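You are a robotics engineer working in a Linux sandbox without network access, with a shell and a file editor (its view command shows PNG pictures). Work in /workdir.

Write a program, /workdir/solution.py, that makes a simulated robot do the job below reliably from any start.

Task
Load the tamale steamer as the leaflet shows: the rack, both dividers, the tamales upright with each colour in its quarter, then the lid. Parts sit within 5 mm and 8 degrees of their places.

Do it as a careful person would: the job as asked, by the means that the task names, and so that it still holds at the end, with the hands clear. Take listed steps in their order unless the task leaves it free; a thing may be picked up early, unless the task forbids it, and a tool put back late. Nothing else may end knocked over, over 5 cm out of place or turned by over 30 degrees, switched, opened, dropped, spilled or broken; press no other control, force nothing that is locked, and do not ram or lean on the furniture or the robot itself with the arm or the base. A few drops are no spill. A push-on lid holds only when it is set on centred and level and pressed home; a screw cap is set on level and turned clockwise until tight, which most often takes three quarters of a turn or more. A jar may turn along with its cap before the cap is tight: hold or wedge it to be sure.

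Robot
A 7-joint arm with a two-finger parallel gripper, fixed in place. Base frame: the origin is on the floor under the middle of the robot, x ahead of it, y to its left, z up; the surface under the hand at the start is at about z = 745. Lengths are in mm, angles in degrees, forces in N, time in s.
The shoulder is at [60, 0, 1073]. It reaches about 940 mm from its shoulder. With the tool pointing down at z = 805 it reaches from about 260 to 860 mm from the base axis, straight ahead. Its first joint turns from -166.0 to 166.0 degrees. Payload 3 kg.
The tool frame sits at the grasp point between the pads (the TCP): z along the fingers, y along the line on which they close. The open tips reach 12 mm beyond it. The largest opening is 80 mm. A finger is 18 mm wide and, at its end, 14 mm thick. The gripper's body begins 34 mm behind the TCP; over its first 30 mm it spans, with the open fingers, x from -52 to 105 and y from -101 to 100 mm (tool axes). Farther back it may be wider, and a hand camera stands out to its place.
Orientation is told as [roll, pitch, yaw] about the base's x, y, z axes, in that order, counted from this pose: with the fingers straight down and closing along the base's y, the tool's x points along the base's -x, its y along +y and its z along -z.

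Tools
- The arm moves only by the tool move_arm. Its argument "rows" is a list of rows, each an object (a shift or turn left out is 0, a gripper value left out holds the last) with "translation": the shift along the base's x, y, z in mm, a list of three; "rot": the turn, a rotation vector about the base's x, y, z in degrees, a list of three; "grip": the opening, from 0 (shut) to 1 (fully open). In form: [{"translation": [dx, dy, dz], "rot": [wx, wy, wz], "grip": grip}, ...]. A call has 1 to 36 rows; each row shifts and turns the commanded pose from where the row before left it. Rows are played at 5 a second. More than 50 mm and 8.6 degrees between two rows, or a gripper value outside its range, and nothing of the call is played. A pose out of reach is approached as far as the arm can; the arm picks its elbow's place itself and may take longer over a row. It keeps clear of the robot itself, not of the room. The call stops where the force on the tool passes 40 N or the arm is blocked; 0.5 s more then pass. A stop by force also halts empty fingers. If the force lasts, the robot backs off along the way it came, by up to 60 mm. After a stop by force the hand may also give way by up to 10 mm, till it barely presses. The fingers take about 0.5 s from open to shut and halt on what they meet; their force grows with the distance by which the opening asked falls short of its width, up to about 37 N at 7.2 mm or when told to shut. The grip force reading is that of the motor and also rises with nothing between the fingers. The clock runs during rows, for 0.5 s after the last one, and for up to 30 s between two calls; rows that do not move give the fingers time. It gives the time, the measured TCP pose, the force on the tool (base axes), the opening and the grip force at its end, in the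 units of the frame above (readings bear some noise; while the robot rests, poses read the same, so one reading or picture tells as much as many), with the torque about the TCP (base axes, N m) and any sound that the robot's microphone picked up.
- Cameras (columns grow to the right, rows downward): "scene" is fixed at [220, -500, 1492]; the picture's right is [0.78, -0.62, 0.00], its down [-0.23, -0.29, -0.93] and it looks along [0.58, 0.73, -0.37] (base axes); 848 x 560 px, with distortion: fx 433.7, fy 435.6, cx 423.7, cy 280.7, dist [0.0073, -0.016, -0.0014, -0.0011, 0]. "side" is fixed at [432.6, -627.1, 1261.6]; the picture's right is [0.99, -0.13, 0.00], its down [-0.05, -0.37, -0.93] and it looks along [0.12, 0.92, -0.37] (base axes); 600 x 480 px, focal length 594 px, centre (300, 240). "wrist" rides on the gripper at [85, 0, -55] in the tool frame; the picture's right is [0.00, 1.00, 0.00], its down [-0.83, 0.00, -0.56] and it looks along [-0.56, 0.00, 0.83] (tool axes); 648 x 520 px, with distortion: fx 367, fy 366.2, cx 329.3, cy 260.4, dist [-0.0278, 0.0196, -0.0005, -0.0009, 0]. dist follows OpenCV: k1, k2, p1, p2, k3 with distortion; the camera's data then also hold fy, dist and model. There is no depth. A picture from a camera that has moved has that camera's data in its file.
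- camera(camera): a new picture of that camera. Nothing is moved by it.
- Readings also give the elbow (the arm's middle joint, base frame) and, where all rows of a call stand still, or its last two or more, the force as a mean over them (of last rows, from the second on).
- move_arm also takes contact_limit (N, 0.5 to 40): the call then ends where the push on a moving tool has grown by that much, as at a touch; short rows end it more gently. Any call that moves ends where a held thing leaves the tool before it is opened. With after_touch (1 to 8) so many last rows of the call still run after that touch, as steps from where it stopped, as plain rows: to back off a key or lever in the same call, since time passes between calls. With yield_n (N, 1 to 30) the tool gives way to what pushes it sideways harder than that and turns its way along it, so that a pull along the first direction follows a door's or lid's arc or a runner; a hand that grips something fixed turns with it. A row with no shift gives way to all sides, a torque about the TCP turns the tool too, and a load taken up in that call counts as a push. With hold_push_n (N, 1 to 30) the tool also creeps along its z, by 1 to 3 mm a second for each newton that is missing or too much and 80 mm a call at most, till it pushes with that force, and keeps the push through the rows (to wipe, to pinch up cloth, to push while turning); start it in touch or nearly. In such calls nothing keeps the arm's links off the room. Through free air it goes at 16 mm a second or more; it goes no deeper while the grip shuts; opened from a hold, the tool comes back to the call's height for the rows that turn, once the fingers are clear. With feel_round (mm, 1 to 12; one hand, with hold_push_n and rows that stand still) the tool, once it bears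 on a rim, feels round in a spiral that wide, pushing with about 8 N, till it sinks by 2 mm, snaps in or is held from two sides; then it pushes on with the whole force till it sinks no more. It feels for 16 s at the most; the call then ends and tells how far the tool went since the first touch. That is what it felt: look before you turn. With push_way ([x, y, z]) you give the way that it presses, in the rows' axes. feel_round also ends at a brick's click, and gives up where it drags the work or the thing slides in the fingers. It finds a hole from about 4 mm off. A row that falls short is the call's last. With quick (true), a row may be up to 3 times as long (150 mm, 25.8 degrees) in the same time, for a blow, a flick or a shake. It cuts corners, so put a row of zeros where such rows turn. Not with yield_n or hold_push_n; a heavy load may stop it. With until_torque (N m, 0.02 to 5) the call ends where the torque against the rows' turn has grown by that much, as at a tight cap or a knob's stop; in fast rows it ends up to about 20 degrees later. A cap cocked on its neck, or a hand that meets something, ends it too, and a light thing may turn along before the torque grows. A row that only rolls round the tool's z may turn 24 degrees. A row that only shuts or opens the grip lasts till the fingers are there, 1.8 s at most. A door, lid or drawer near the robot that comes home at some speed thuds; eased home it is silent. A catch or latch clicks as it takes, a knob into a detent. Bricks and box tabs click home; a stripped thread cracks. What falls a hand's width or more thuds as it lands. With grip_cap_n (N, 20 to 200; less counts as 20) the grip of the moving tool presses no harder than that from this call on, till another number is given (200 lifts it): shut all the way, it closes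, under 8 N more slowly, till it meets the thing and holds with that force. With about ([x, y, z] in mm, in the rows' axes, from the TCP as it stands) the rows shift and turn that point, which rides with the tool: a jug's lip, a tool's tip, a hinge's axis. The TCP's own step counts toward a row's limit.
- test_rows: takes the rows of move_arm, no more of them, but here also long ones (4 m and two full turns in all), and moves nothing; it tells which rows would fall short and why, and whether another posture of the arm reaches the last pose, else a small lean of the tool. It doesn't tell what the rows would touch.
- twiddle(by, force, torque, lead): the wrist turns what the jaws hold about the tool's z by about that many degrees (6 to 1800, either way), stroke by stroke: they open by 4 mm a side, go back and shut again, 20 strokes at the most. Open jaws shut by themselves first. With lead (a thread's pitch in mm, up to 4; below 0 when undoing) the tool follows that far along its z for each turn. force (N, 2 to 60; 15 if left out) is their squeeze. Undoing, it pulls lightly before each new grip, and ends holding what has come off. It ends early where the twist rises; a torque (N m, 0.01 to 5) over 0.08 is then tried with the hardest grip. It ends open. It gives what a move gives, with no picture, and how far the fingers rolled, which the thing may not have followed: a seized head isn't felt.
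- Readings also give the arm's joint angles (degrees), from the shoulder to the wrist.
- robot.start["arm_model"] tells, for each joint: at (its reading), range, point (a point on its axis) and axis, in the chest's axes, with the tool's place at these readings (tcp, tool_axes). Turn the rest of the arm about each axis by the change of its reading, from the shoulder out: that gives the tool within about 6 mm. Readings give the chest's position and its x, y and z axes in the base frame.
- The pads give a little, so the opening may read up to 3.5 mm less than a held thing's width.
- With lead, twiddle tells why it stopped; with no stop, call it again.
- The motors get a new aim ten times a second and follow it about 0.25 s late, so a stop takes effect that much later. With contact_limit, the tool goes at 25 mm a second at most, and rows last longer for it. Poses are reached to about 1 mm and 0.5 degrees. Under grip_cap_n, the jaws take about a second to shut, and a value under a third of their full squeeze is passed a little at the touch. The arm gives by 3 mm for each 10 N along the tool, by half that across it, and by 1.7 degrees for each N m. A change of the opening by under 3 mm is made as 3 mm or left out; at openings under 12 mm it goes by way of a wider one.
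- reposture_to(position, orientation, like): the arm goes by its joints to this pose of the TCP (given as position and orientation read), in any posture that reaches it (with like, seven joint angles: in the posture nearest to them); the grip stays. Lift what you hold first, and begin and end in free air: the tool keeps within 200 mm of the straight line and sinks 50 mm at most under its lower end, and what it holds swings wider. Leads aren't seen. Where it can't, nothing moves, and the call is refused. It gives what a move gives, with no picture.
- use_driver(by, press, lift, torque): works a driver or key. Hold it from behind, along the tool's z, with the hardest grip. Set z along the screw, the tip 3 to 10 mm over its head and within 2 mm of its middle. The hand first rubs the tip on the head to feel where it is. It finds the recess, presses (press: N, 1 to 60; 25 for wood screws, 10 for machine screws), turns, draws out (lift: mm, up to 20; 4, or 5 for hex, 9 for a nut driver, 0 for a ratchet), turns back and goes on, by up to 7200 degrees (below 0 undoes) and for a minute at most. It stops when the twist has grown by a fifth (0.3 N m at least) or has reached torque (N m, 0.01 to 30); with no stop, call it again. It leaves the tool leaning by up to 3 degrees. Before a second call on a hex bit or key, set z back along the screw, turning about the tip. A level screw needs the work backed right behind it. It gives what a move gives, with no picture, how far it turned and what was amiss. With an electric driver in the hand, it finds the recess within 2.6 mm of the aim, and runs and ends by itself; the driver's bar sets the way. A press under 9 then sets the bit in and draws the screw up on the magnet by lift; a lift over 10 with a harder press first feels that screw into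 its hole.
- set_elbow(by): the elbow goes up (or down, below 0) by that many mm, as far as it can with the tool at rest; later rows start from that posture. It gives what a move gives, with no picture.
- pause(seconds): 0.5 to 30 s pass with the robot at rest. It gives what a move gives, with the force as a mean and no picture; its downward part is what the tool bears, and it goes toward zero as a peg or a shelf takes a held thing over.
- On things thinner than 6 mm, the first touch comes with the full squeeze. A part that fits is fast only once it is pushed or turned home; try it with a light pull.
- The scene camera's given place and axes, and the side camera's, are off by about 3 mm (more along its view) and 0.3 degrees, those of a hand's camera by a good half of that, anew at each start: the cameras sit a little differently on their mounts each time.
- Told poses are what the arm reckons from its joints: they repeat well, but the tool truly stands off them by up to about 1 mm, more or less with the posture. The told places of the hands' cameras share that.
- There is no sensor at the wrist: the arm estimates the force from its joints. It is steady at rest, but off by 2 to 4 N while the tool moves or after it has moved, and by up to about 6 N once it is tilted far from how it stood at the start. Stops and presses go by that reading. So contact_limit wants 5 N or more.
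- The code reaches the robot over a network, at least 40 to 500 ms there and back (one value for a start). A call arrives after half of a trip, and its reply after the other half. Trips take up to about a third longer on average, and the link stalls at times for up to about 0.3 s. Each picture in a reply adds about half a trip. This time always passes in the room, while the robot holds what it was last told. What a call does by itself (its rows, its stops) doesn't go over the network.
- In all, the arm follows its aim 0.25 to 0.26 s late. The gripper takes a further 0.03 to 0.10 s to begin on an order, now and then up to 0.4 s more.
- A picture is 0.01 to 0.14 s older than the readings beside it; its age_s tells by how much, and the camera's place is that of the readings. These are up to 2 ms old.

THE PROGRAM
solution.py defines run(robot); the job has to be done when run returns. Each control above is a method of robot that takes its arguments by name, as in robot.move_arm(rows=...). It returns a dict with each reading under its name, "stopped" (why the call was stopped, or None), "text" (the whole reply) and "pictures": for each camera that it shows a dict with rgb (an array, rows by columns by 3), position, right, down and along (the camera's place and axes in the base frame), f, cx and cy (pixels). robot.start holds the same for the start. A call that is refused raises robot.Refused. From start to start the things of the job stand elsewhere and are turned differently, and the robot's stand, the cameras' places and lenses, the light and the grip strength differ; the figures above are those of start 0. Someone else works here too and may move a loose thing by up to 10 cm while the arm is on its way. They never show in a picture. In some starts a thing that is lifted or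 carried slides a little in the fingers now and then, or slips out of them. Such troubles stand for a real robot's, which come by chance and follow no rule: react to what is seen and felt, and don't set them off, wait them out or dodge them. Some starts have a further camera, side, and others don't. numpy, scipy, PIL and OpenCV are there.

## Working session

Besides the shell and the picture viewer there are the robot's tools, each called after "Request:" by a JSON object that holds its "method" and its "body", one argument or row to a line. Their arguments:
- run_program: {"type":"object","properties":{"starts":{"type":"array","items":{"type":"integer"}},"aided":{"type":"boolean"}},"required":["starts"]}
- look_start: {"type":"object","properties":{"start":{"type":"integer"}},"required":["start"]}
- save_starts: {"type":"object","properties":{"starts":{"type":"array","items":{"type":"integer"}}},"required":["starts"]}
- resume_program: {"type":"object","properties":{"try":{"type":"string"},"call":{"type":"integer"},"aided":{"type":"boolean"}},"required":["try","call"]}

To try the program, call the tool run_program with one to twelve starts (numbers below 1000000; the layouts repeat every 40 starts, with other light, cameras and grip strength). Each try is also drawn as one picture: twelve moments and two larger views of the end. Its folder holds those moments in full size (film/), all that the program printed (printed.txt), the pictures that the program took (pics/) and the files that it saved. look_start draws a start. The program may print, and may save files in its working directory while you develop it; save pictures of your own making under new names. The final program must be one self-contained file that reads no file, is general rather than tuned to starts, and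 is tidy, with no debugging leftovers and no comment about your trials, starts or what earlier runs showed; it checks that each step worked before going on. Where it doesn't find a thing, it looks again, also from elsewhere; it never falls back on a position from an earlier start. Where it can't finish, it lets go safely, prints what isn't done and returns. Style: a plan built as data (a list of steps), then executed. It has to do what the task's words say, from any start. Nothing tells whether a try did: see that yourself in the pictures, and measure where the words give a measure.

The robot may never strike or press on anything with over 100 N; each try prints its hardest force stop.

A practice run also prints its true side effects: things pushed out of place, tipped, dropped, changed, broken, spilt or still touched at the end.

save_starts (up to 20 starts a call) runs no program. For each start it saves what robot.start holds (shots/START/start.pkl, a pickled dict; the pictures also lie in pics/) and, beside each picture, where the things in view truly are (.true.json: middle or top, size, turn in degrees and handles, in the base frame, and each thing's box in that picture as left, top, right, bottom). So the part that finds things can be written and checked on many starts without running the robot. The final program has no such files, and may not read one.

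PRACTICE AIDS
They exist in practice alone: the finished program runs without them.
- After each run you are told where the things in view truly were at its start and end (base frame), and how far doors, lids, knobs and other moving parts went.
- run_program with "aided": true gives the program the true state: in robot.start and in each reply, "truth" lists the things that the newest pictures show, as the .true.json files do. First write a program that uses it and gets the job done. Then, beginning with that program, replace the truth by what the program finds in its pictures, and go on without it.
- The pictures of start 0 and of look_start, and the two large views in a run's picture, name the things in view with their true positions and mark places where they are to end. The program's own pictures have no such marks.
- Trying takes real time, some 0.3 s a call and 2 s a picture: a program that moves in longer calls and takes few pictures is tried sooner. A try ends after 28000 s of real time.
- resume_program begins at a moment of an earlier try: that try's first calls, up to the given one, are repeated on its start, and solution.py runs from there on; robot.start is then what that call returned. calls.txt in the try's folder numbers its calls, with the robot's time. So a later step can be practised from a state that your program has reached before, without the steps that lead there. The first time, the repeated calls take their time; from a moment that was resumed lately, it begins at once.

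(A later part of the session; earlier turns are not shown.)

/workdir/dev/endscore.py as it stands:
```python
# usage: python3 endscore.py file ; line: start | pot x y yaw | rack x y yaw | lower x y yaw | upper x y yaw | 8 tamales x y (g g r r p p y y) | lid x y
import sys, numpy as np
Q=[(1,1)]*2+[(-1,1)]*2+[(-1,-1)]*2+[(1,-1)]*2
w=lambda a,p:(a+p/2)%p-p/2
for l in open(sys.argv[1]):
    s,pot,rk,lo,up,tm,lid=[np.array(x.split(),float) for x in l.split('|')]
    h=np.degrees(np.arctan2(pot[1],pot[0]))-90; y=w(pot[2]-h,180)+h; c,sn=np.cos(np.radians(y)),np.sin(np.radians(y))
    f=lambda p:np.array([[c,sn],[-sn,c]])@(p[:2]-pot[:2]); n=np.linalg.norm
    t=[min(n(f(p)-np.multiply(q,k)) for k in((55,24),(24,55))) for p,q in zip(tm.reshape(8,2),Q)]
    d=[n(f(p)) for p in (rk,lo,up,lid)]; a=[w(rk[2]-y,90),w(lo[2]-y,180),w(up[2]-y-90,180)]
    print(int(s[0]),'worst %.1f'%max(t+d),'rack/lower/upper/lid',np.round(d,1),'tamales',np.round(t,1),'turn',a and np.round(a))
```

View /workdir/runs/030_start212/film.png

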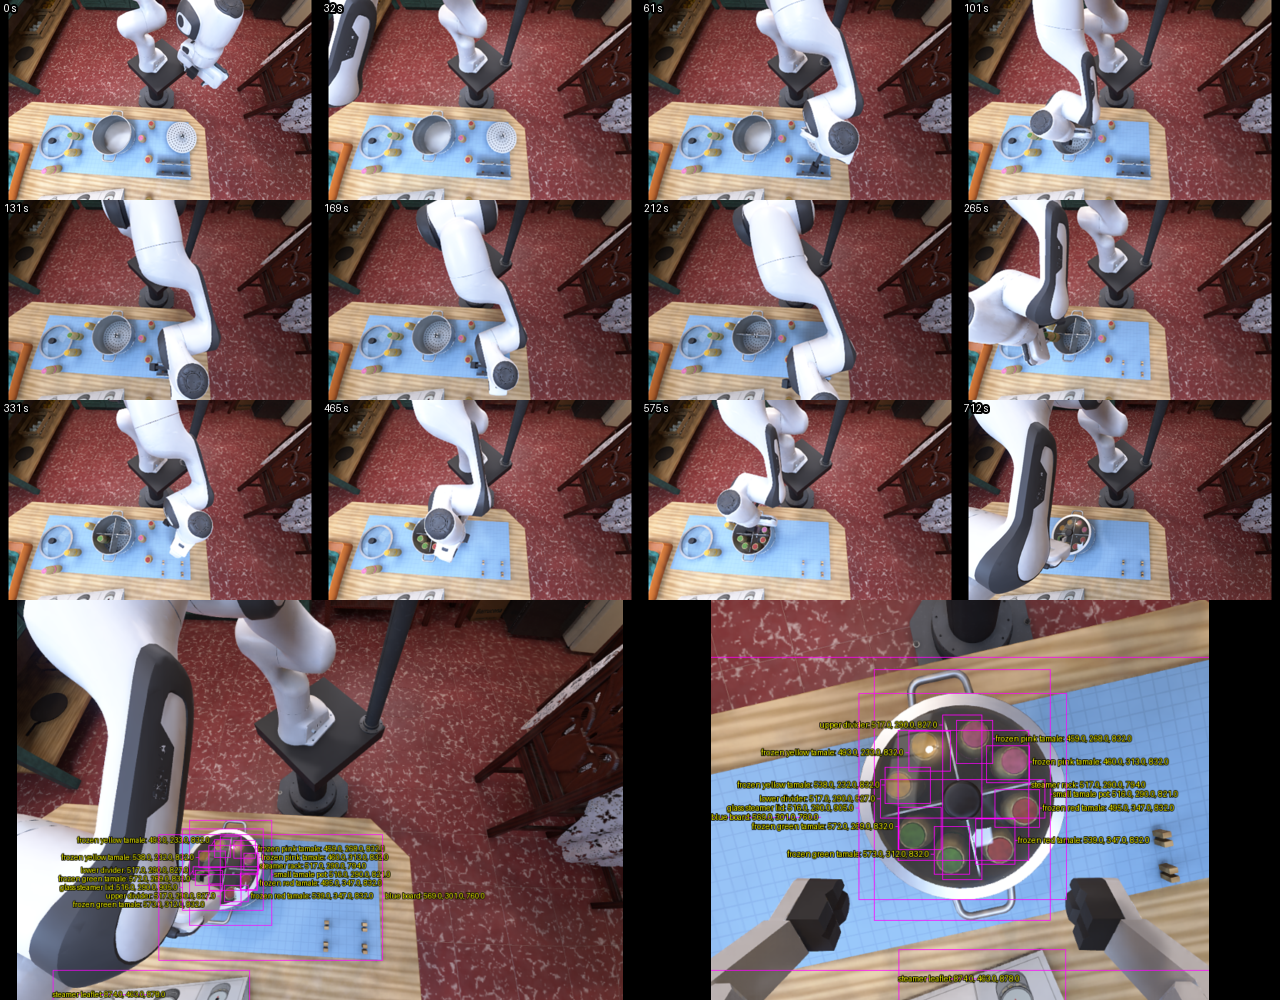

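Request:
{"method": "run_program", "body": {
  "starts": [224,225,226,227,228,229,230,231,232,233,234,235]
}}

```text
start 224: the program ran to its end; ended at 776 s after 414 calls; force stops 0; side effects: none; picture: runs/031_start224/film.png
truly, at the start (base frame, mm): small tamale pot middle [540.0, 328.0, 821.0], turned -46.0 degrees; steamer rack middle [266.0, 529.0, 790.0], turned -46.0 degrees; lower divider middle [359.0, 620.0, 799.0], turned -46.0 degrees; upper divider middle [395.0, 655.0, 799.0], turned -46.0 degrees; frozen green tamale middle [409.0, 502.0, 804.0], turned -132.0 degrees; frozen green tamale middle [734.0, 276.0, 804.0], turned 75.0 degrees; frozen red tamale middle [285.0, 270.0, 763.0], turned -43.0 degrees; frozen red tamale middle [492.0, 536.0, 804.0], turned 55.0 degrees; frozen pink tamale middle [632.0, 200.0, 804.0], turned -125.0 degrees; frozen pink tamale middle [399.0, 421.0, 804.0], turned -46.0 degrees; frozen yellow tamale middle [622.0, 51.0, 804.0], turned 120.0 degrees; frozen yellow tamale middle [831.0, 231.0, 804.0], turned 177.0 degrees; glass steamer lid middle [767.0, 95.0, 777.0], turned -46.0 degrees
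truly, at the end (base frame, mm): small tamale pot middle [540.0, 328.0, 821.0], turned -46.0 degrees; steamer rack middle [540.0, 326.0, 794.0], turned -46.0 degrees; lower divider middle [541.0, 327.0, 827.0], turned -46.0 degrees; upper divider middle [540.0, 326.0, 827.0], turned -135.0 degrees; frozen green tamale middle [596.0, 305.0, 832.0], turned -166.0 degrees; frozen green tamale middle [596.0, 349.0, 832.0], turned 90.0 degrees; frozen red tamale middle [519.0, 385.0, 832.0], turned -177.0 degrees; frozen red tamale middle [561.0, 383.0, 832.0], turned 105.0 degrees; frozen pink tamale middle [484.0, 305.0, 832.0], turned -174.0 degrees; frozen pink tamale middle [484.0, 350.0, 832.0], turned -46.0 degrees; frozen yellow tamale middle [516.0, 272.0, 832.0], turned 179.0 degrees; frozen yellow tamale middle [559.0, 272.0, 832.0], turned -78.0 degrees; glass steamer lid middle [540.0, 326.0, 905.0], turned -31.0 degrees; blue board middle [540.0, 328.0, 760.0], turned -46.0 degrees; steamer leaflet middle [792.0, 539.0, 878.0], turned -39.0 degrees
stand the second green tamale in: the green tamale slipped out of the fingers
stand the first yellow tamale in: the yellow tamale slipped out of the fingers
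The steamer is loaded.

start 225: the program ran to its end; ended at 668 s after 352 calls; force stops 0; side effects: none; picture: runs/031_start225/film.png
truly, at the start (base frame, mm): small tamale pot middle [565.0, -90.0, 821.0], turned -90.0 degrees; steamer rack middle [413.0, 247.0, 786.0], turned -120.0 degrees; lower divider middle [640.0, 245.0, 799.0], turned -90.0 degrees; upper divider middle [690.0, 245.0, 799.0], turned -90.0 degrees; frozen green tamale middle [681.0, 46.0, 804.0], turned -94.0 degrees; frozen green tamale middle [424.0, -346.0, 804.0], turned 50.0 degrees; frozen red tamale middle [417.0, 87.0, 804.0], turned 179.0 degrees; frozen red tamale middle [690.0, 110.0, 804.0], turned -142.0 degrees; frozen pink tamale middle [601.0, -255.0, 804.0], turned -90.0 degrees; frozen pink tamale middle [528.0, 91.0, 804.0], turned 163.0 degrees; frozen yellow tamale middle [427.0, -254.0, 804.0], turned -145.0 degrees; frozen yellow tamale middle [532.0, -250.0, 804.0], turned -147.0 degrees; glass steamer lid middle [586.0, -436.0, 777.0], turned -175.0 degrees
truly, at the end (base frame, mm): small tamale pot middle [565.0, -90.0, 821.0], turned -90.0 degrees; steamer rack middle [564.0, -90.0, 794.0], turned -90.0 degrees; lower divider middle [564.0, -89.0, 827.0], turned -90.0 degrees; upper divider middle [564.0, -89.0, 827.0], turned 180.0 degrees; frozen green tamale middle [620.0, -115.0, 832.0], turned 170.0 degrees; frozen green tamale middle [590.0, -146.0, 832.0], turned 14.0 degrees; frozen red tamale middle [620.0, -66.0, 832.0], turned -130.0 degrees; frozen red tamale middle [588.0, -35.0, 832.0], turned -39.0 degrees; frozen pink tamale middle [510.0, -66.0, 832.0], turned -156.0 degrees; frozen pink tamale middle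 [543.0, -36.0, 832.0], turned 145.0 degrees; frozen yellow tamale middle [509.0, -114.0, 832.0], turned -91.0 degrees; frozen yellow tamale middle [541.0, -144.0, 832.0], turned -67.0 degrees; glass steamer lid middle [565.0, -92.0, 905.0], turned -176.0 degrees; blue board middle [565.0, -90.0, 760.0], turned -90.0 degrees; steamer leaflet middle [867.0, -125.0, 878.0], turned -84.0 degrees
stand the second yellow tamale in: the yellow tamale does not sit in its place
The steamer is loaded.

start 226: the program ran to its end; ended at 776 s after 359 calls; force stops 0; side effects: none; picture: runs/031_start226/film.png
truly, at the start (base frame, mm): small tamale pot middle [421.0, 381.0, 821.0], turned -34.0 degrees; steamer rack middle [95.0, 540.0, 790.0], turned -171.0 degrees; lower divider middle [244.0, 661.0, 799.0], turned -45.0 degrees; upper divider middle [279.0, 697.0, 799.0], turned -45.0 degrees; frozen green tamale middle [322.0, 534.0, 804.0], turned -159.0 degrees; frozen green tamale middle [453.0, 196.0, 804.0], turned 89.0 degrees; frozen red tamale middle [215.0, 306.0, 795.0], turned 89.0 degrees; frozen red tamale middle [408.0, 748.0, 795.0], turned -78.0 degrees; frozen pink tamale middle [585.0, 282.0, 804.0], turned 148.0 degrees; frozen pink tamale middle [286.0, 462.0, 804.0], turned -45.0 degrees; frozen yellow tamale middle [516.0, 75.0, 804.0], turned 161.0 degrees; frozen yellow tamale middle [621.0, 331.0, 804.0], turned -45.0 degrees; glass steamer lid middle [683.0, 160.0, 777.0], turned 144.0 degrees; blue board middle [428.0, 371.0, 760.0], turned -45.0 degrees
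truly, at the end (base frame, mm): small tamale pot middle [421.0, 381.0, 821.0], turned -34.0 degrees; steamer rack middle [422.0, 381.0, 794.0], turned 145.0 degrees; lower divider middle [422.0, 381.0, 827.0], turned -34.0 degrees; upper divider middle [422.0, 380.0, 827.0], turned -124.0 degrees; frozen green tamale middle [472.0, 412.0, 832.0], turned -175.0 degrees; frozen green tamale middle [481.0, 369.0, 832.0], turned 37.0 degrees; frozen red tamale middle [434.0, 440.0, 832.0], turned 139.0 degrees; frozen red tamale middle [390.0, 432.0, 832.0], turned 19.0 degrees; frozen pink tamale middle [370.0, 349.0, 832.0], turned -177.0 degrees; frozen pink tamale middle [362.0, 392.0, 832.0], turned -37.0 degrees; frozen yellow tamale middle [409.0, 323.0, 832.0], turned -143.0 degrees; frozen yellow tamale middle [452.0, 331.0, 832.0], turned 53.0 degrees; glass steamer lid middle [420.0, 381.0, 905.0], turned 140.0 degrees; blue board middle [428.0, 371.0, 760.0], turned -45.0 degrees; steamer leaflet middle [715.0, 583.0, 878.0], turned -51.0 degrees
put the lid on: the fingers missed the lid
The steamer is loaded.

start 227: the program ran to its end; ended at 538 s after 250 calls; force stops 0; side effects: none; picture: runs/031_start227/film.png
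truly, at the start (base frame, mm): small tamale pot middle [534.0, 406.0, 821.0], turned -45.0 degrees; steamer rack middle [231.0, 580.0, 790.0], turned 86.0 degrees; lower divider middle [350.0, 696.0, 799.0], turned -45.0 degrees; upper divider middle [386.0, 732.0, 799.0], turned -45.0 degrees; frozen green tamale middle [493.0, 583.0, 804.0], turned 69.0 degrees; frozen green tamale middle [596.0, 238.0, 804.0], turned -132.0 degrees; frozen red tamale middle [320.0, 356.0, 795.0], turned 120.0 degrees; frozen red tamale middle [531.0, 759.0, 795.0], turned 126.0 degrees; frozen pink tamale middle [670.0, 324.0, 804.0], turned -8.0 degrees; frozen pink tamale middle [392.0, 498.0, 804.0], turned -45.0 degrees; frozen yellow tamale middle [821.0, 320.0, 804.0], turned 167.0 degrees; frozen yellow tamale middle [713.0, 390.0, 804.0], turned 167.0 degrees; glass steamer lid middle [704.0, 121.0, 777.0], turned -21.0 degrees; blue board middle [534.0, 406.0, 760.0], turned -45.0 degrees
truly, at the end (base frame, mm): small tamale pot middle [534.0, 406.0, 821.0], turned -45.0 degrees; steamer rack middle [484.0, 435.0, 904.0], turned 51.0 degrees; lower divider middle [350.0, 696.0, 799.0], turned -45.0 degrees; upper divider middle [386.0, 732.0, 799.0], turned -45.0 degrees; frozen green tamale middle [493.0, 583.0, 804.0], turned 69.0 degrees; frozen green tamale middle [596.0, 238.0, 804.0], turned -132.0 degrees; frozen red tamale middle [320.0, 356.0, 795.0], turned 120.0 degrees; frozen red tamale middle [531.0, 759.0, 795.0], turned 126.0 degrees; frozen pink tamale middle [670.0, 324.0, 804.0], turned -8.0 degrees; frozen pink tamale middle [392.0, 498.0, 804.0], turned -45.0 degrees; frozen yellow tamale middle [821.0, 320.0, 804.0], turned 167.0 degrees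; frozen yellow tamale middle [713.0, 390.0, 804.0], turned 167.0 degrees; glass steamer lid middle [704.0, 121.0, 777.0], turned -21.0 degrees
put the rack in: the rack slipped out of the fingers
put the rack in: the rack is not in sight
put the rack in: the rack is not in sight
put the rack in: the rack is not in sight
put the rack in: the rack is not in sight
put the rack in: the rack is not in sight
Not done: put the rack in; put the lower divider in; put the upper divider in; centre the rack and the dividers; stand the first green tamale in; stand the second green tamale in; stand the first red tamale in; stand the second red tamale in; stand the first pink tamale in; stand the second pink tamale in; stand the first yellow tamale in; stand the second yellow tamale in; check all the tamales; put the lid on

start 228: the program ran to its end; ended at 741 s after 363 calls; force stops 0; side effects: none; picture: runs/031_start228/film.png
truly, at the start (base frame, mm): small tamale pot middle [547.0, 339.0, 821.0], turned -53.0 degrees; steamer rack middle [251.0, 513.0, 786.0], turned 44.0 degrees; lower divider middle [386.0, 661.0, 799.0], turned -45.0 degrees; upper divider middle [421.0, 696.0, 799.0], turned -45.0 degrees; frozen green tamale middle [538.0, 745.0, 795.0], turned -45.0 degrees; frozen green tamale middle [639.0, 216.0, 804.0], turned -170.0 degrees; frozen red tamale middle [313.0, 371.0, 795.0], turned 169.0 degrees; frozen red tamale middle [518.0, 621.0, 804.0], turned -60.0 degrees; frozen pink tamale middle [811.0, 312.0, 804.0], turned -171.0 degrees; frozen pink tamale middle [427.0, 462.0, 804.0], turned -45.0 degrees; frozen yellow tamale middle [739.0, 288.0, 804.0], turned -5.0 degrees; frozen yellow tamale middle [771.0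, 366.0, 804.0], turned -5.0 degrees; glass steamer lid middle [731.0, 68.0, 777.0], turned -134.0 degrees
truly, at the end (base frame, mm): small tamale pot middle [547.0, 339.0, 821.0], turned -53.0 degrees; steamer rack middle [547.0, 338.0, 794.0], turned 37.0 degrees; lower divider middle [547.0, 338.0, 827.0], turned -53.0 degrees; upper divider middle [547.0, 338.0, 827.0], turned -143.0 degrees; frozen green tamale middle [604.0, 352.0, 832.0], turned -45.0 degrees; frozen green tamale middle [600.0, 310.0, 832.0], turned -168.0 degrees; frozen red tamale middle [576.0, 391.0, 832.0], turned -148.0 degrees; frozen red tamale middle [532.0, 396.0, 832.0], turned 32.0 degrees; frozen pink tamale middle [488.0, 325.0, 832.0], turned -118.0 degrees; frozen pink tamale middle [495.0, 368.0, 832.0], turned -44.0 degrees; frozen yellow tamale middle [518.0, 285.0, 832.0], turned 38.0 degrees; frozen yellow tamale middle [561.0, 280.0, 832.0], turned 96.0 degrees; glass steamer lid middle [547.0, 337.0, 905.0], turned -126.0 degrees; blue board middle [569.0, 371.0, 760.0], turned -45.0 degrees; steamer leaflet middle [864.0, 562.0, 878.0], turned -52.0 degrees
The steamer is loaded.

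start 229: the program ran to its end; ended at 615 s after 334 calls; force stops 0; side effects: none; picture: runs/031_start229/film.png
truly, at the start (base frame, mm): small tamale pot middle [451.0, 334.0, 821.0], turned 136.0 degrees; steamer rack middle [124.0, 533.0, 786.0], turned -8.0 degrees; lower divider middle [282.0, 693.0, 799.0], turned -44.0 degrees; upper divider middle [316.0, 729.0, 799.0], turned -44.0 degrees; frozen green tamale middle [407.0, 519.0, 804.0], turned -149.0 degrees; frozen green tamale middle [564.0, 266.0, 804.0], turned -44.0 degrees; frozen red tamale middle [257.0, 419.0, 804.0], turned 179.0 degrees; frozen red tamale middle [426.0, 778.0, 795.0], turned -41.0 degrees; frozen pink tamale middle [661.0, 372.0, 804.0], turned 3.0 degrees; frozen pink tamale middle [327.0, 495.0, 804.0], turned -44.0 degrees; frozen yellow tamale middle [537.0, 159.0, 804.0], turned -55.0 degrees; frozen yellow tamale middle [779.0, 304.0, 804.0], turned 150.0 degrees; glass steamer lid middle [705.0, 181.0, 777.0], turned -44.0 degrees; blue board middle [471.0, 406.0, 760.0], turned -44.0 degrees
truly, at the end (base frame, mm): small tamale pot middle [451.0, 334.0, 821.0], turned 136.0 degrees; steamer rack middle [450.0, 335.0, 794.0], turned -44.0 degrees; lower divider middle [450.0, 335.0, 827.0], turned -44.0 degrees; upper divider middle [449.0, 335.0, 827.0], turned -134.0 degrees; frozen green tamale middle [507.0, 358.0, 832.0], turned -169.0 degrees; frozen green tamale middle [507.0, 313.0, 832.0], turned -34.0 degrees; frozen red tamale middle [471.0, 390.0, 832.0], turned -138.0 degrees; frozen red tamale middle [428.0, 389.0, 832.0], turned 37.0 degrees; frozen pink tamale middle [395.0, 311.0, 832.0], turned 0.0 degrees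; frozen pink tamale middle [395.0, 356.0, 832.0], turned -130.0 degrees; frozen yellow tamale middle [430.0, 278.0, 832.0], turned -32.0 degrees; frozen yellow tamale middle [474.0, 279.0, 832.0], turned -122.0 degrees; glass steamer lid middle [450.0, 333.0, 905.0], turned -58.0 degrees; blue board middle [471.0, 406.0, 760.0], turned -44.0 degrees; steamer leaflet middle [706.0, 641.0, 878.0], turned -43.0 degrees
The steamer is loaded.

start 230: the program ran to its end; ended at 620 s after 324 calls; force stops 0; side effects: none; picture: runs/031_start230/film.png
truly, at the start (base frame, mm): small tamale pot middle [569.0, -108.0, 821.0], turned 90.0 degrees; steamer rack middle [485.0, 225.0, 790.0], turned 146.0 degrees; lower divider middle [640.0, 195.0, 799.0], turned -90.0 degrees; upper divider middle [690.0, 195.0, 799.0], turned -90.0 degrees; frozen green tamale middle [616.0, 63.0, 804.0], turned 91.0 degrees; frozen green tamale middle [537.0, -323.0, 804.0], turned 44.0 degrees; frozen red tamale middle [418.0, 54.0, 804.0], turned 47.0 degrees; frozen red tamale middle [711.0, 76.0, 804.0], turned -95.0 degrees; frozen pink tamale middle [615.0, -291.0, 804.0], turned -65.0 degrees; frozen pink tamale middle [530.0, 55.0, 804.0], turned -107.0 degrees; frozen yellow tamale middle [422.0, -240.0, 804.0], turned -136.0 degrees; frozen yellow tamale middle [684.0, -336.0, 804.0], turned 3.0 degrees; glass steamer lid middle [565.0, -465.0, 777.0], turned -90.0 degrees; blue board middle [565.0, -140.0, 760.0], turned -90.0 degrees
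truly, at the end (base frame, mm): small tamale pot middle [569.0, -108.0, 821.0], turned 90.0 degrees; steamer rack middle [570.0, -107.0, 794.0], turned 180.0 degrees; lower divider middle [570.0, -107.0, 827.0], turned -90.0 degrees; upper divider middle [569.0, -107.0, 827.0], turned -180.0 degrees; frozen green tamale middle [592.0, -163.0, 832.0], turned 157.0 degrees; frozen green tamale middle [624.0, -131.0, 832.0], turned 55.0 degrees; frozen red tamale middle [624.0, -85.0, 832.0], turned 109.0 degrees; frozen red tamale middle [595.0, -52.0, 832.0], turned 8.0 degrees; frozen pink tamale middle [514.0, -83.0, 832.0], turned -39.0 degrees; frozen pink tamale middle [545.0, -51.0, 832.0], turned -114.0 degrees; frozen yellow tamale middle [514.0, -132.0, 832.0], turned -82.0 degrees; frozen yellow tamale middle [545.0, -163.0, 832.0], turned 104.0 degrees; glass steamer lid middle [569.0, -109.0, 905.0], turned -91.0 degrees; blue board middle [565.0, -140.0, 760.0], turned -90.0 degrees; steamer leaflet middle [843.0, -194.0, 878.0], turned -86.0 degrees
stand the second green tamale in: the green tamale slipped out of the fingers
The steamer is loaded.

start 231: the program ran to its end; ended at 731 s after 327 calls; force stops 0; side effects: none; picture: runs/031_start231/film.png
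truly, at the start (base frame, mm): small tamale pot middle [463.0, 336.0, 821.0], turned -45.0 degrees; steamer rack middle [116.0, 496.0, 786.0], turned 147.0 degrees; lower divider middle [279.0, 626.0, 799.0], turned -45.0 degrees; upper divider middle [315.0, 661.0, 799.0], turned -45.0 degrees; frozen green tamale middle [414.0, 482.0, 804.0], turned -10.0 degrees; frozen green tamale middle [509.0, 195.0, 804.0], turned 40.0 degrees; frozen red tamale middle [183.0, 356.0, 795.0], turned -172.0 degrees; frozen red tamale middle [397.0, 554.0, 804.0], turned 126.0 degrees; frozen pink tamale middle [605.0, 245.0, 804.0], turned -45.0 degrees; frozen pink tamale middle [321.0, 427.0, 804.0], turned -45.0 degrees; frozen yellow tamale middle [644.0, 302.0, 804.0], turned 81.0 degrees; frozen yellow tamale middle [486.0, 15.0, 763.0], turned 136.0 degrees; glass steamer lid middle [704.0, 153.0, 777.0], turned 39.0 degrees; blue board middle [463.0, 336.0, 760.0], turned -45.0 degrees
truly, at the end (base frame, mm): small tamale pot middle [463.0, 336.0, 821.0], turned -45.0 degrees; steamer rack middle [463.0, 336.0, 794.0], turned 135.0 degrees; lower divider middle [463.0, 337.0, 827.0], turned -45.0 degrees; upper divider middle [463.0, 337.0, 827.0], turned -135.0 degrees; frozen green tamale middle [517.0, 359.0, 832.0], turned -41.0 degrees; frozen green tamale middle [519.0, 315.0, 832.0], turned 49.0 degrees; frozen red tamale middle [486.0, 393.0, 832.0], turned -131.0 degrees; frozen red tamale middle [442.0, 392.0, 832.0], turned -144.0 degrees; frozen pink tamale middle [408.0, 315.0, 832.0], turned -117.0 degrees; frozen pink tamale middle [407.0, 358.0, 832.0], turned -45.0 degrees; frozen yellow tamale middle [442.0, 281.0, 832.0], turned 127.0 degrees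; frozen yellow tamale middle [485.0, 281.0, 832.0], turned 89.0 degrees; glass steamer lid middle [464.0, 336.0, 905.0], turned 24.0 degrees; blue board middle [463.0, 336.0, 760.0], turned -45.0 degrees; steamer leaflet middle [724.0, 570.0, 878.0], turned -29.0 degrees
The steamer is loaded.

start 232: the program ran to its end; ended at 636 s after 326 calls; force stops 0; side effects: none; picture: runs/031_start232/film.png
truly, at the start (base frame, mm): small tamale pot middle [578.0, 370.0, 821.0], turned -45.0 degrees; steamer rack middle [270.0, 593.0, 790.0], turned 89.0 degrees; lower divider middle [394.0, 660.0, 799.0], turned -45.0 degrees; upper divider middle [429.0, 695.0, 799.0], turned -45.0 degrees; frozen green tamale middle [582.0, 713.0, 795.0], turned 52.0 degrees; frozen green tamale middle [614.0, 207.0, 804.0], turned -77.0 degrees; frozen red tamale middle [376.0, 371.0, 804.0], turned 160.0 degrees; frozen red tamale middle [508.0, 534.0, 804.0], turned -45.0 degrees; frozen pink tamale middle [721.0, 280.0, 804.0], turned -45.0 degrees; frozen pink tamale middle [436.0, 461.0, 804.0], turned -45.0 degrees; frozen yellow tamale middle [684.0, 74.0, 804.0], turned -87.0 degrees; frozen yellow tamale middle [764.0, 338.0, 804.0], turned 172.0 degrees; glass steamer lid middle [809.0, 141.0, 777.0], turned -45.0 degrees
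truly, at the end (base frame, mm): small tamale pot middle [578.0, 370.0, 821.0], turned -45.0 degrees; steamer rack middle [578.0, 369.0, 794.0], turned 45.0 degrees; lower divider middle [579.0, 370.0, 827.0], turned -45.0 degrees; upper divider middle [579.0, 369.0, 827.0], turned -135.0 degrees; frozen green tamale middle [633.0, 392.0, 832.0], turned 34.0 degrees; frozen green tamale middle [634.0, 349.0, 832.0], turned -8.0 degrees; frozen red tamale middle [601.0, 425.0, 832.0], turned -177.0 degrees; frozen red tamale middle [555.0, 426.0, 832.0], turned 12.0 degrees; frozen pink tamale middle [522.0, 347.0, 832.0], turned -108.0 degrees; frozen pink tamale middle [522.0, 391.0, 832.0], turned -45.0 degrees; frozen yellow tamale middle [555.0, 315.0, 832.0], turned -78.0 degrees; frozen yellow tamale middle [600.0, 315.0, 832.0], turned -173.0 degrees; glass steamer lid middle [579.0, 368.0, 905.0], turned -60.0 degrees; blue board middle [578.0, 370.0, 760.0], turned -45.0 degrees; steamer leaflet middle [854.0, 585.0, 878.0], turned -55.0 degrees
The steamer is loaded.

start 233: the program ran to its end; ended at 607 s after 309 calls; force stops 0; side effects: none; picture: runs/031_start233/film.png
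truly, at the start (base frame, mm): small tamale pot middle [534.0, 336.0, 821.0], turned -45.0 degrees; steamer rack middle [209.0, 619.0, 786.0], turned 133.0 degrees; lower divider middle [350.0, 626.0, 799.0], turned -45.0 degrees; upper divider middle [385.0, 661.0, 799.0], turned -45.0 degrees; frozen green tamale middle [433.0, 495.0, 804.0], turned -34.0 degrees; frozen green tamale middle [604.0, 65.0, 804.0], turned -102.0 degrees; frozen red tamale middle [290.0, 438.0, 804.0], turned 122.0 degrees; frozen red tamale middle [532.0, 533.0, 804.0], turned -160.0 degrees; frozen pink tamale middle [676.0, 245.0, 804.0], turned -45.0 degrees; frozen pink tamale middle [372.0, 444.0, 804.0], turned -115.0 degrees; frozen yellow tamale middle [548.0, 168.0, 804.0], turned -118.0 degrees; frozen yellow tamale middle [660.0, 129.0, 804.0], turned 180.0 degrees; glass steamer lid middle [840.0, 161.0, 777.0], turned -35.0 degrees
truly, at the end (base frame, mm): small tamale pot middle [534.0, 336.0, 821.0], turned -45.0 degrees; steamer rack middle [535.0, 337.0, 794.0], turned 135.0 degrees; lower divider middle [534.0, 338.0, 827.0], turned -45.0 degrees; upper divider middle [533.0, 337.0, 827.0], turned -135.0 degrees; frozen green tamale middle [590.0, 359.0, 832.0], turned -67.0 degrees; frozen green tamale middle [590.0, 314.0, 832.0], turned -147.0 degrees; frozen red tamale middle [557.0, 392.0, 832.0], turned 176.0 degrees; frozen red tamale middle [512.0, 392.0, 832.0], turned -69.0 degrees; frozen pink tamale middle [477.0, 315.0, 832.0], turned -120.0 degrees; frozen pink tamale middle [478.0, 358.0, 832.0], turned -137.0 degrees; frozen yellow tamale middle [512.0, 281.0, 832.0], turned -97.0 degrees; frozen yellow tamale middle [557.0, 281.0, 832.0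], turned -81.0 degrees; glass steamer lid middle [534.0, 335.0, 905.0], turned -20.0 degrees; blue board middle [534.0, 336.0, 760.0], turned -45.0 degrees; steamer leaflet middle [724.0, 645.0, 878.0], turned -35.0 degrees
The steamer is loaded.

start 234: the program ran to its end; ended at 632 s after 344 calls; force stops 0; side effects: none; picture: runs/031_start234/film.png
truly, at the start (base frame, mm): small tamale pot middle [569.0, 371.0, 821.0], turned -45.0 degrees; steamer rack middle [223.0, 558.0, 786.0], turned -69.0 degrees; lower divider middle [385.0, 661.0, 799.0], turned -45.0 degrees; upper divider middle [421.0, 697.0, 799.0], turned -45.0 degrees; frozen green tamale middle [534.0, 581.0, 804.0], turned 44.0 degrees; frozen green tamale middle [625.0, 107.0, 804.0], turned 9.0 degrees; frozen red tamale middle [310.0, 359.0, 795.0], turned 55.0 degrees; frozen red tamale middle [416.0, 542.0, 804.0], turned 135.0 degrees; frozen pink tamale middle [854.0, 290.0, 804.0], turned -18.0 degrees; frozen pink tamale middle [427.0, 462.0, 804.0], turned -45.0 degrees; frozen yellow tamale middle [708.0, 310.0, 804.0], turned -4.0 degrees; frozen yellow tamale middle [779.0, 344.0, 804.0], turned 92.0 degrees; glass steamer lid middle [799.0, 141.0, 777.0], turned -45.0 degrees; blue board middle [569.0, 371.0, 760.0], turned -45.0 degrees
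truly, at the end (base frame, mm): small tamale pot middle [569.0, 371.0, 821.0], turned -45.0 degrees; steamer rack middle [570.0, 371.0, 794.0], turned -45.0 degrees; lower divider middle [569.0, 371.0, 827.0], turned -45.0 degrees; upper divider middle [570.0, 370.0, 827.0], turned -135.0 degrees; frozen green tamale middle [626.0, 394.0, 832.0], turned 14.0 degrees; frozen green tamale middle [624.0, 349.0, 832.0], turned 75.0 degrees; frozen red tamale middle [591.0, 428.0, 832.0], turned 65.0 degrees; frozen red tamale middle [547.0, 427.0, 832.0], turned -171.0 degrees; frozen pink tamale middle [515.0, 351.0, 832.0], turned -23.0 degrees; frozen pink tamale middle [513.0, 393.0, 832.0], turned -51.0 degrees; frozen yellow tamale middle [547.0, 316.0, 832.0], turned 87.0 degrees; frozen yellow tamale middle [591.0, 315.0, 832.0], turned 145.0 degrees; glass steamer lid middle [570.0, 370.0, 905.0], turned -63.0 degrees; blue board middle [569.0, 371.0, 760.0], turned -45.0 degrees; steamer leaflet middle [751.0, 619.0, 878.0], turned -38.0 degrees
stand the second pink tamale in: the pink tamale slipped out of the fingers
The steamer is loaded.

start 235: the program ran to its end; ended at 634 s after 350 calls; force stops 0; side effects: none; picture: runs/031_start235/film.png
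truly, at the start (base frame, mm): small tamale pot middle [477.0, 349.0, 821.0], turned 128.0 degrees; steamer rack middle [156.0, 612.0, 786.0], turned -31.0 degrees; lower divider middle [315.0, 661.0, 799.0], turned -45.0 degrees; upper divider middle [350.0, 696.0, 799.0], turned -45.0 degrees; frozen green tamale middle [402.0, 534.0, 804.0], turned -74.0 degrees; frozen green tamale middle [564.0, 116.0, 804.0], turned 140.0 degrees; frozen red tamale middle [286.0, 454.0, 804.0], turned 79.0 degrees; frozen red tamale middle [471.0, 564.0, 804.0], turned -23.0 degrees; frozen pink tamale middle [581.0, 216.0, 804.0], turned 22.0 degrees; frozen pink tamale middle [331.0, 495.0, 804.0], turned 137.0 degrees; frozen yellow tamale middle [836.0, 349.0, 763.0], turned -46.0 degrees; frozen yellow tamale middle [656.0, 418.0, 804.0], turned 134.0 degrees; glass steamer lid middle [728.0, 141.0, 777.0], turned -45.0 degrees; blue board middle [499.0, 371.0, 760.0], turned -45.0 degrees
truly, at the end (base frame, mm): small tamale pot middle [477.0, 349.0, 821.0], turned 128.0 degrees; steamer rack middle [478.0, 348.0, 794.0], turned -52.0 degrees; lower divider middle [478.0, 347.0, 827.0], turned -53.0 degrees; upper divider middle [479.0, 347.0, 827.0], turned -142.0 degrees; frozen green tamale middle [536.0, 363.0, 832.0], turned -102.0 degrees; frozen green tamale middle [532.0, 320.0, 832.0], turned 81.0 degrees; frozen red tamale middle [508.0, 400.0, 832.0], turned 110.0 degrees; frozen red tamale middle [462.0, 406.0, 832.0], turned 50.0 degrees; frozen pink tamale middle [420.0, 334.0, 832.0], turned -40.0 degrees; frozen pink tamale middle [425.0, 378.0, 832.0], turned 109.0 degrees; frozen yellow tamale middle [493.0, 290.0, 832.0], turned -46.0 degrees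; frozen yellow tamale middle [447.0, 296.0, 832.0], turned 148.0 degrees; glass steamer lid middle [478.0, 347.0, 905.0], turned -37.0 degrees; blue board middle [499.0, 371.0, 760.0], turned -45.0 degrees; steamer leaflet middle [682.0, 647.0, 878.0], turned -45.0 degrees
The steamer is loaded.
```

```bash
cd /workdir/dev && cat > e031.txt <<'EOF'
224|540 328 -46|540 326 -46|541 327 -46|540 326 -135|596 305 596 349 519 385 561 383 484 305 484 350 516 272 559 272|540 326
225|565 -90 -90|564 -90 -90|564 -89 -90|564 -89 180|620 -115 590 -146 620 -66 588 -35 510 -66 543 -36 509 -114 541 -144|565 -92
226|421 381 -34|422 381 145|422 381 -34|422 380 -124|472 412 481 369 434 440 390 432 370 349 362 392 409 323 452 331|420 381
228|547 339 -53|547 338 37|547 338 -53|547 338 -143|604 352 600 310 576 391 532 396 488 325 495 368 518 285 561 280|547 337
229|451 334 136|450 335 -44|450 335 -44|449 335 -134|507 358 507 313 471 390 428 389 395 311 395 356 430 278 474 279|450 333
230|569 -108 90|570 -107 180|570 -107 -90|569 -107 -180|592 -163 624 -131 624 -85 595 -52 514 -83 545 -51 514 -132 545 -163|569 -109
231|463 336 -45|463 336 135|463 337 -45|463 337 -135|517 359 519 315 486 393 442 392 408 315 407 358 442 281 485 281|464 336
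232|578 370 -45|578 369 45|579 370 -45|579 369 -135|633 392 634 349 601 425 555 426 522 347 522 391 555 315 600 315|579 368
233|534 336 -45|535 337 135|534 338 -45|533 337 -135|590 359 590 314 557 392 512 392 477 315 478 358 512 281 557 281|534 335
234|569 371 -45|570 371 -45|569 371 -45|570 370 -135|626 394 624 349 591 428 547 427 515 351 513 393 547 316 591 315|570 370
235|477 349 128|478 348 -52|478 347 -53|479 347 -142|536 363 532 320 508 400 462 406 420 334 425 378 493 290 447 296|478 347
EOF
python3 endscore.py e031.txt; head -70 ../runs/031_start227/calls.txt | cut -c1-200; ls ../runs/031_start227/pics | head -40
```

```text
224 worst 2.1 rack/lower/upper/lid [2.  1.4 2.  2. ] tamales [0.5 0.2 0.8 1.9 2.1 1.  1.2 2. ] turn [0. 0. 1.]
225 worst 2.2 rack/lower/upper/lid [1.  1.4 1.4 2. ] tamales [1.  1.4 0.  1.  0.  2.2 1.  1. ] turn [0. 0. 0.]
226 worst 2.1 rack/lower/upper/lid [1.  1.  1.4 1. ] tamales [1.2 1.5 2.1 1.2 0.4 0.1 1.5 1.3] turn [-1.  0.  0.]
228 worst 2.0 rack/lower/upper/lid [1. 1. 1. 2.] tamales [1.7 0.9 0.6 1.7 0.6 0.6 1.8 0.6] turn [0. 0. 0.]
229 worst 2.2 rack/lower/upper/lid [1.4 1.4 2.2 1.4] tamales [1.2 0.2 1.  0.5 0.5 1.1 0.2 0.5] turn [0. 0. 0.]
230 worst 2.2 rack/lower/upper/lid [1.4 1.4 1.  1. ] tamales [1.  1.  1.  2.2 1.  2.  0.  0. ] turn [0. 0. 0.]
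231 worst 2.2 rack/lower/upper/lid [0. 1. 1. 1.] tamales [2.2 0.9 1.6 0.9 1.3 0.2 1.3 0.9] turn [0. 0. 0.]
232 worst 2.2 rack/lower/upper/lid [1.  1.  1.4 2.2] tamales [0.9 0.9 1.4 1.1 1.1 0.9 1.4 0.9] turn [0. 0. 0.]
233 worst 2.0 rack/lower/upper/lid [1.4 2.  1.4 1. ] tamales [1.1 0.2 1.1 0.2 1.5 0.2 0.9 1.4] turn [0. 0. 0.]
234 worst 2.7 rack/lower/upper/lid [1.  0.  1.4 1.4] tamales [1.6 0.9 1.1 0.2 2.7 0.2 0.9 0.2] turn [-0.  0.  0.]
235 worst 3.0 rack/lower/upper/lid [1.4 2.2 2.8 2.2] tamales [1.3 2.3 3.  1.1 1.1 0.9 1.4 1.5] turn [ 0. -1.  0.]
1 2.0 s test_rows
2 7.5 s move_arm
3 7.6 s camera
4 7.9 s test_rows
5 15.7 s move_arm
6 16.8 s move_arm
7 16.9 s camera
8 17.1 s test_rows
9 20.6 s move_arm
10 20.7 s camera
11 21.0 s test_rows
12 23.8 s move_arm
13 24.0 s camera
14 38.7 s test_rows
15 40.8 s move_arm
16 40.9 s camera
17 41.2 s test_rows
18 44.7 s move_arm
19 44.8 s camera
20 45.1 s test_rows
21 53.1 s move_arm
22 55.9 s move_arm
23 56.0 s camera
24 56.4 s test_rows
25 59.5 s move_arm
26 59.6 s camera
27 67.5 s test_rows
28 72.0 s move_arm
29 72.1 s camera
30 72.8 s test_rows
31 78.0 s move_arm
32 78.2 s camera
33 78.8 s test_rows
34 86.5 s move_arm
35 86.6 s camera
36 87.4 s test_rows
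37 94.3 s move_arm
38 94.4 s camera
39 95.4 s test_rows
40 99.3 s move_arm
41 99.4 s camera
42 101.6 s move_arm
43 102.6 s move_arm
44 104.2 s move_arm
45 106.5 s move_arm
46 107.7 s move_arm
47 109.7 s move_arm
48 109.9 s test_rows
49 115.3 s move_arm
50 117.3 s move_arm
51 117.6 s test_rows
52 121.2 s move_arm
53 122.7 s move_arm
54 122.8 s camera
55 124.9 s test_rows
56 132.3 s move_arm
57 132.4 s camera
58 132.8 s test_rows
59 138.9 s move_arm
60 139.0 s camera
61 139.3 s test_rows
62 142.2 s move_arm
63 142.3 s camera
64 148.9 s test_rows
65 152.3 s move_arm
66 152.5 s camera
67 152.8 s test_rows
68 156.3 s move_arm
69 156.4 s camera
70 156.7 s test_rows
000_scene.json
000_scene.png
000_side.json
000_side.png
000_wrist.json
000_wrist.png
004_wrist.json
004_wrist.png
009_wrist.json
009_wrist.png
012_wrist.json
012_wrist.png
016_wrist.json
016_wrist.png
020_wrist.json
020_wrist.png
024_wrist.json
024_wrist.png
029_wrist.json
029_wrist.png
033_wrist.json
033_wrist.png
037_wrist.json
037_wrist.png
042_wrist.json
042_wrist.png
046_wrist.json
046_wrist.png
050_wrist.json
050_wrist.png
053_wrist.json
053_wrist.png
070_wrist.json
070_wrist.png
074_wrist.json
074_wrist.png
077_wrist.json
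077_wrist.png
081_wrist.json
081_wrist.png
```

View /workdir/runs/031_start227/film.png

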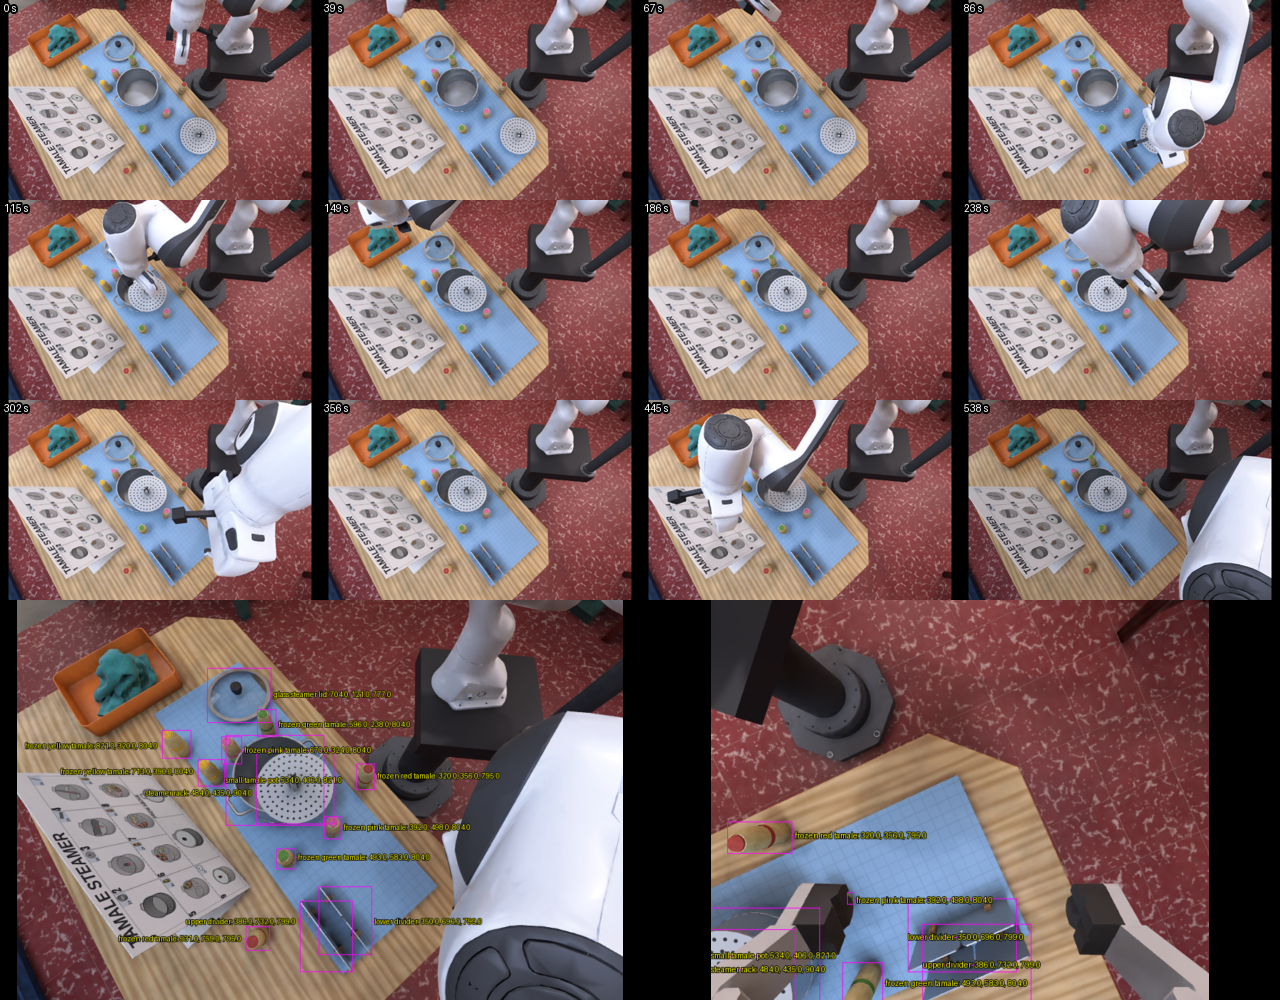

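```bash
cd /workdir && grep -H -e 'rack slipped' -e 'lid slipped' -e 'divider slipped' runs/*/printed.txt | cut -c1-140; echo; cat runs/0[123]*/printed.txt | grep -c 'tamale slipped'; ls -d runs/0[123]* | wc -l; for r in $(grep -l -e 'rack slipped' -e 'lid slipped' runs/*/printed.txt); do echo "-- $r"; cut -c1-110 $r | head -8; done; cat dev/slips.py | head -30
```

```text
runs/016_start10/printed.txt:put the lower divider in: the lower divider slipped out of the fingers
runs/016_start10/printed.txt:put the lower divider in: the lower divider slipped out of the fingers
runs/022_start26/printed.txt:put the rack in: the rack slipped out of the fingers
runs/022_start30/printed.txt:put the lower divider in: the lower divider slipped out of the fingers
runs/022_start34/printed.txt:put the upper divider in: the upper divider slipped out of the fingers
runs/023_start42/printed.txt:put the upper divider in: the upper divider slipped out of the fingers
runs/023_start44/printed.txt:put the lower divider in: the lower divider slipped out of the fingers
runs/026_start69/printed.txt:put the rack in: the rack slipped out of the fingers
runs/026_start70/printed.txt:put the lid on: the lid slipped out of the fingers
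runs/026_start76/printed.txt:put the rack in: the rack slipped out of the fingers
runs/028_start73/printed.txt:put the upper divider in: the upper divider slipped out of the fingers
runs/030_start212/printed.txt:put the lower divider in: the lower divider slipped out of the fingers
runs/031_start227/printed.txt:put the rack in: the rack slipped out of the fingers

40
156
-- runs/022_start26/printed.txt
put the rack in: the rack slipped out of the fingers
The steamer is loaded.
-- runs/026_start69/printed.txt
put the rack in: the rack slipped out of the fingers
stand the second yellow tamale in: the yellow tamale slipped out of the fingers
The steamer is loaded.
-- runs/026_start70/printed.txt
put the lid on: the lid slipped out of the fingers
The steamer is loaded.
-- runs/026_start76/printed.txt
put the rack in: the rack slipped out of the fingers
stand the first green tamale in: the green tamale slipped out of the fingers
stand the second red tamale in: the red tamale slipped out of the fingers
The steamer is loaded.
-- runs/031_start227/printed.txt
put the rack in: the rack slipped out of the fingers
put the rack in: the rack is not in sight
put the rack in: the rack is not in sight
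put the rack in: the rack is not in sight
put the rack in: the rack is not in sight
put the rack in: the rack is not in sight
Not done: put the rack in; put the lower divider in; put the upper divider in; centre the rack and the divider
import glob,re,numpy as np
n=0;picks=0;runs=0;with_=0
for f in sorted(glob.glob('/workdir/runs/0[12]*_start*/log.txt')):
    if int(f.split('/')[3][:3])<15: continue
    L=open(f).read().split('\n'); g=None; runs+=1; k=0
    for i,l in enumerate(L):
        m=re.search(r'mv \[([^\]]*)\]',l)
        if m and "{'grip': 0}" in l: g=np.array(m[1].split(),float); picks+=1; moves=0
        elif m and g is not None: moves+=1
        if 'held thing left' in l or ('slipped out' in l and 'held thing left' not in L[i-1]):
            m=m or re.search(r'mv \[([^\]]*)\]',L[i-1]); p=np.array(m[1].split(),float); n+=1;k+=1
            nxt=[x for x in L[i:i+40] if 'relocated' in x][:1]
            print(f.split('/')[3],'move',moves,'up %.0f side %.0f'%(p[2]-g[2],np.hypot(*(p-g)[:2])),'|',nxt and nxt[0].split('relocated')[1].split('|')[0])
    with_+=k>0
print(n,picks,runs,with_)
```

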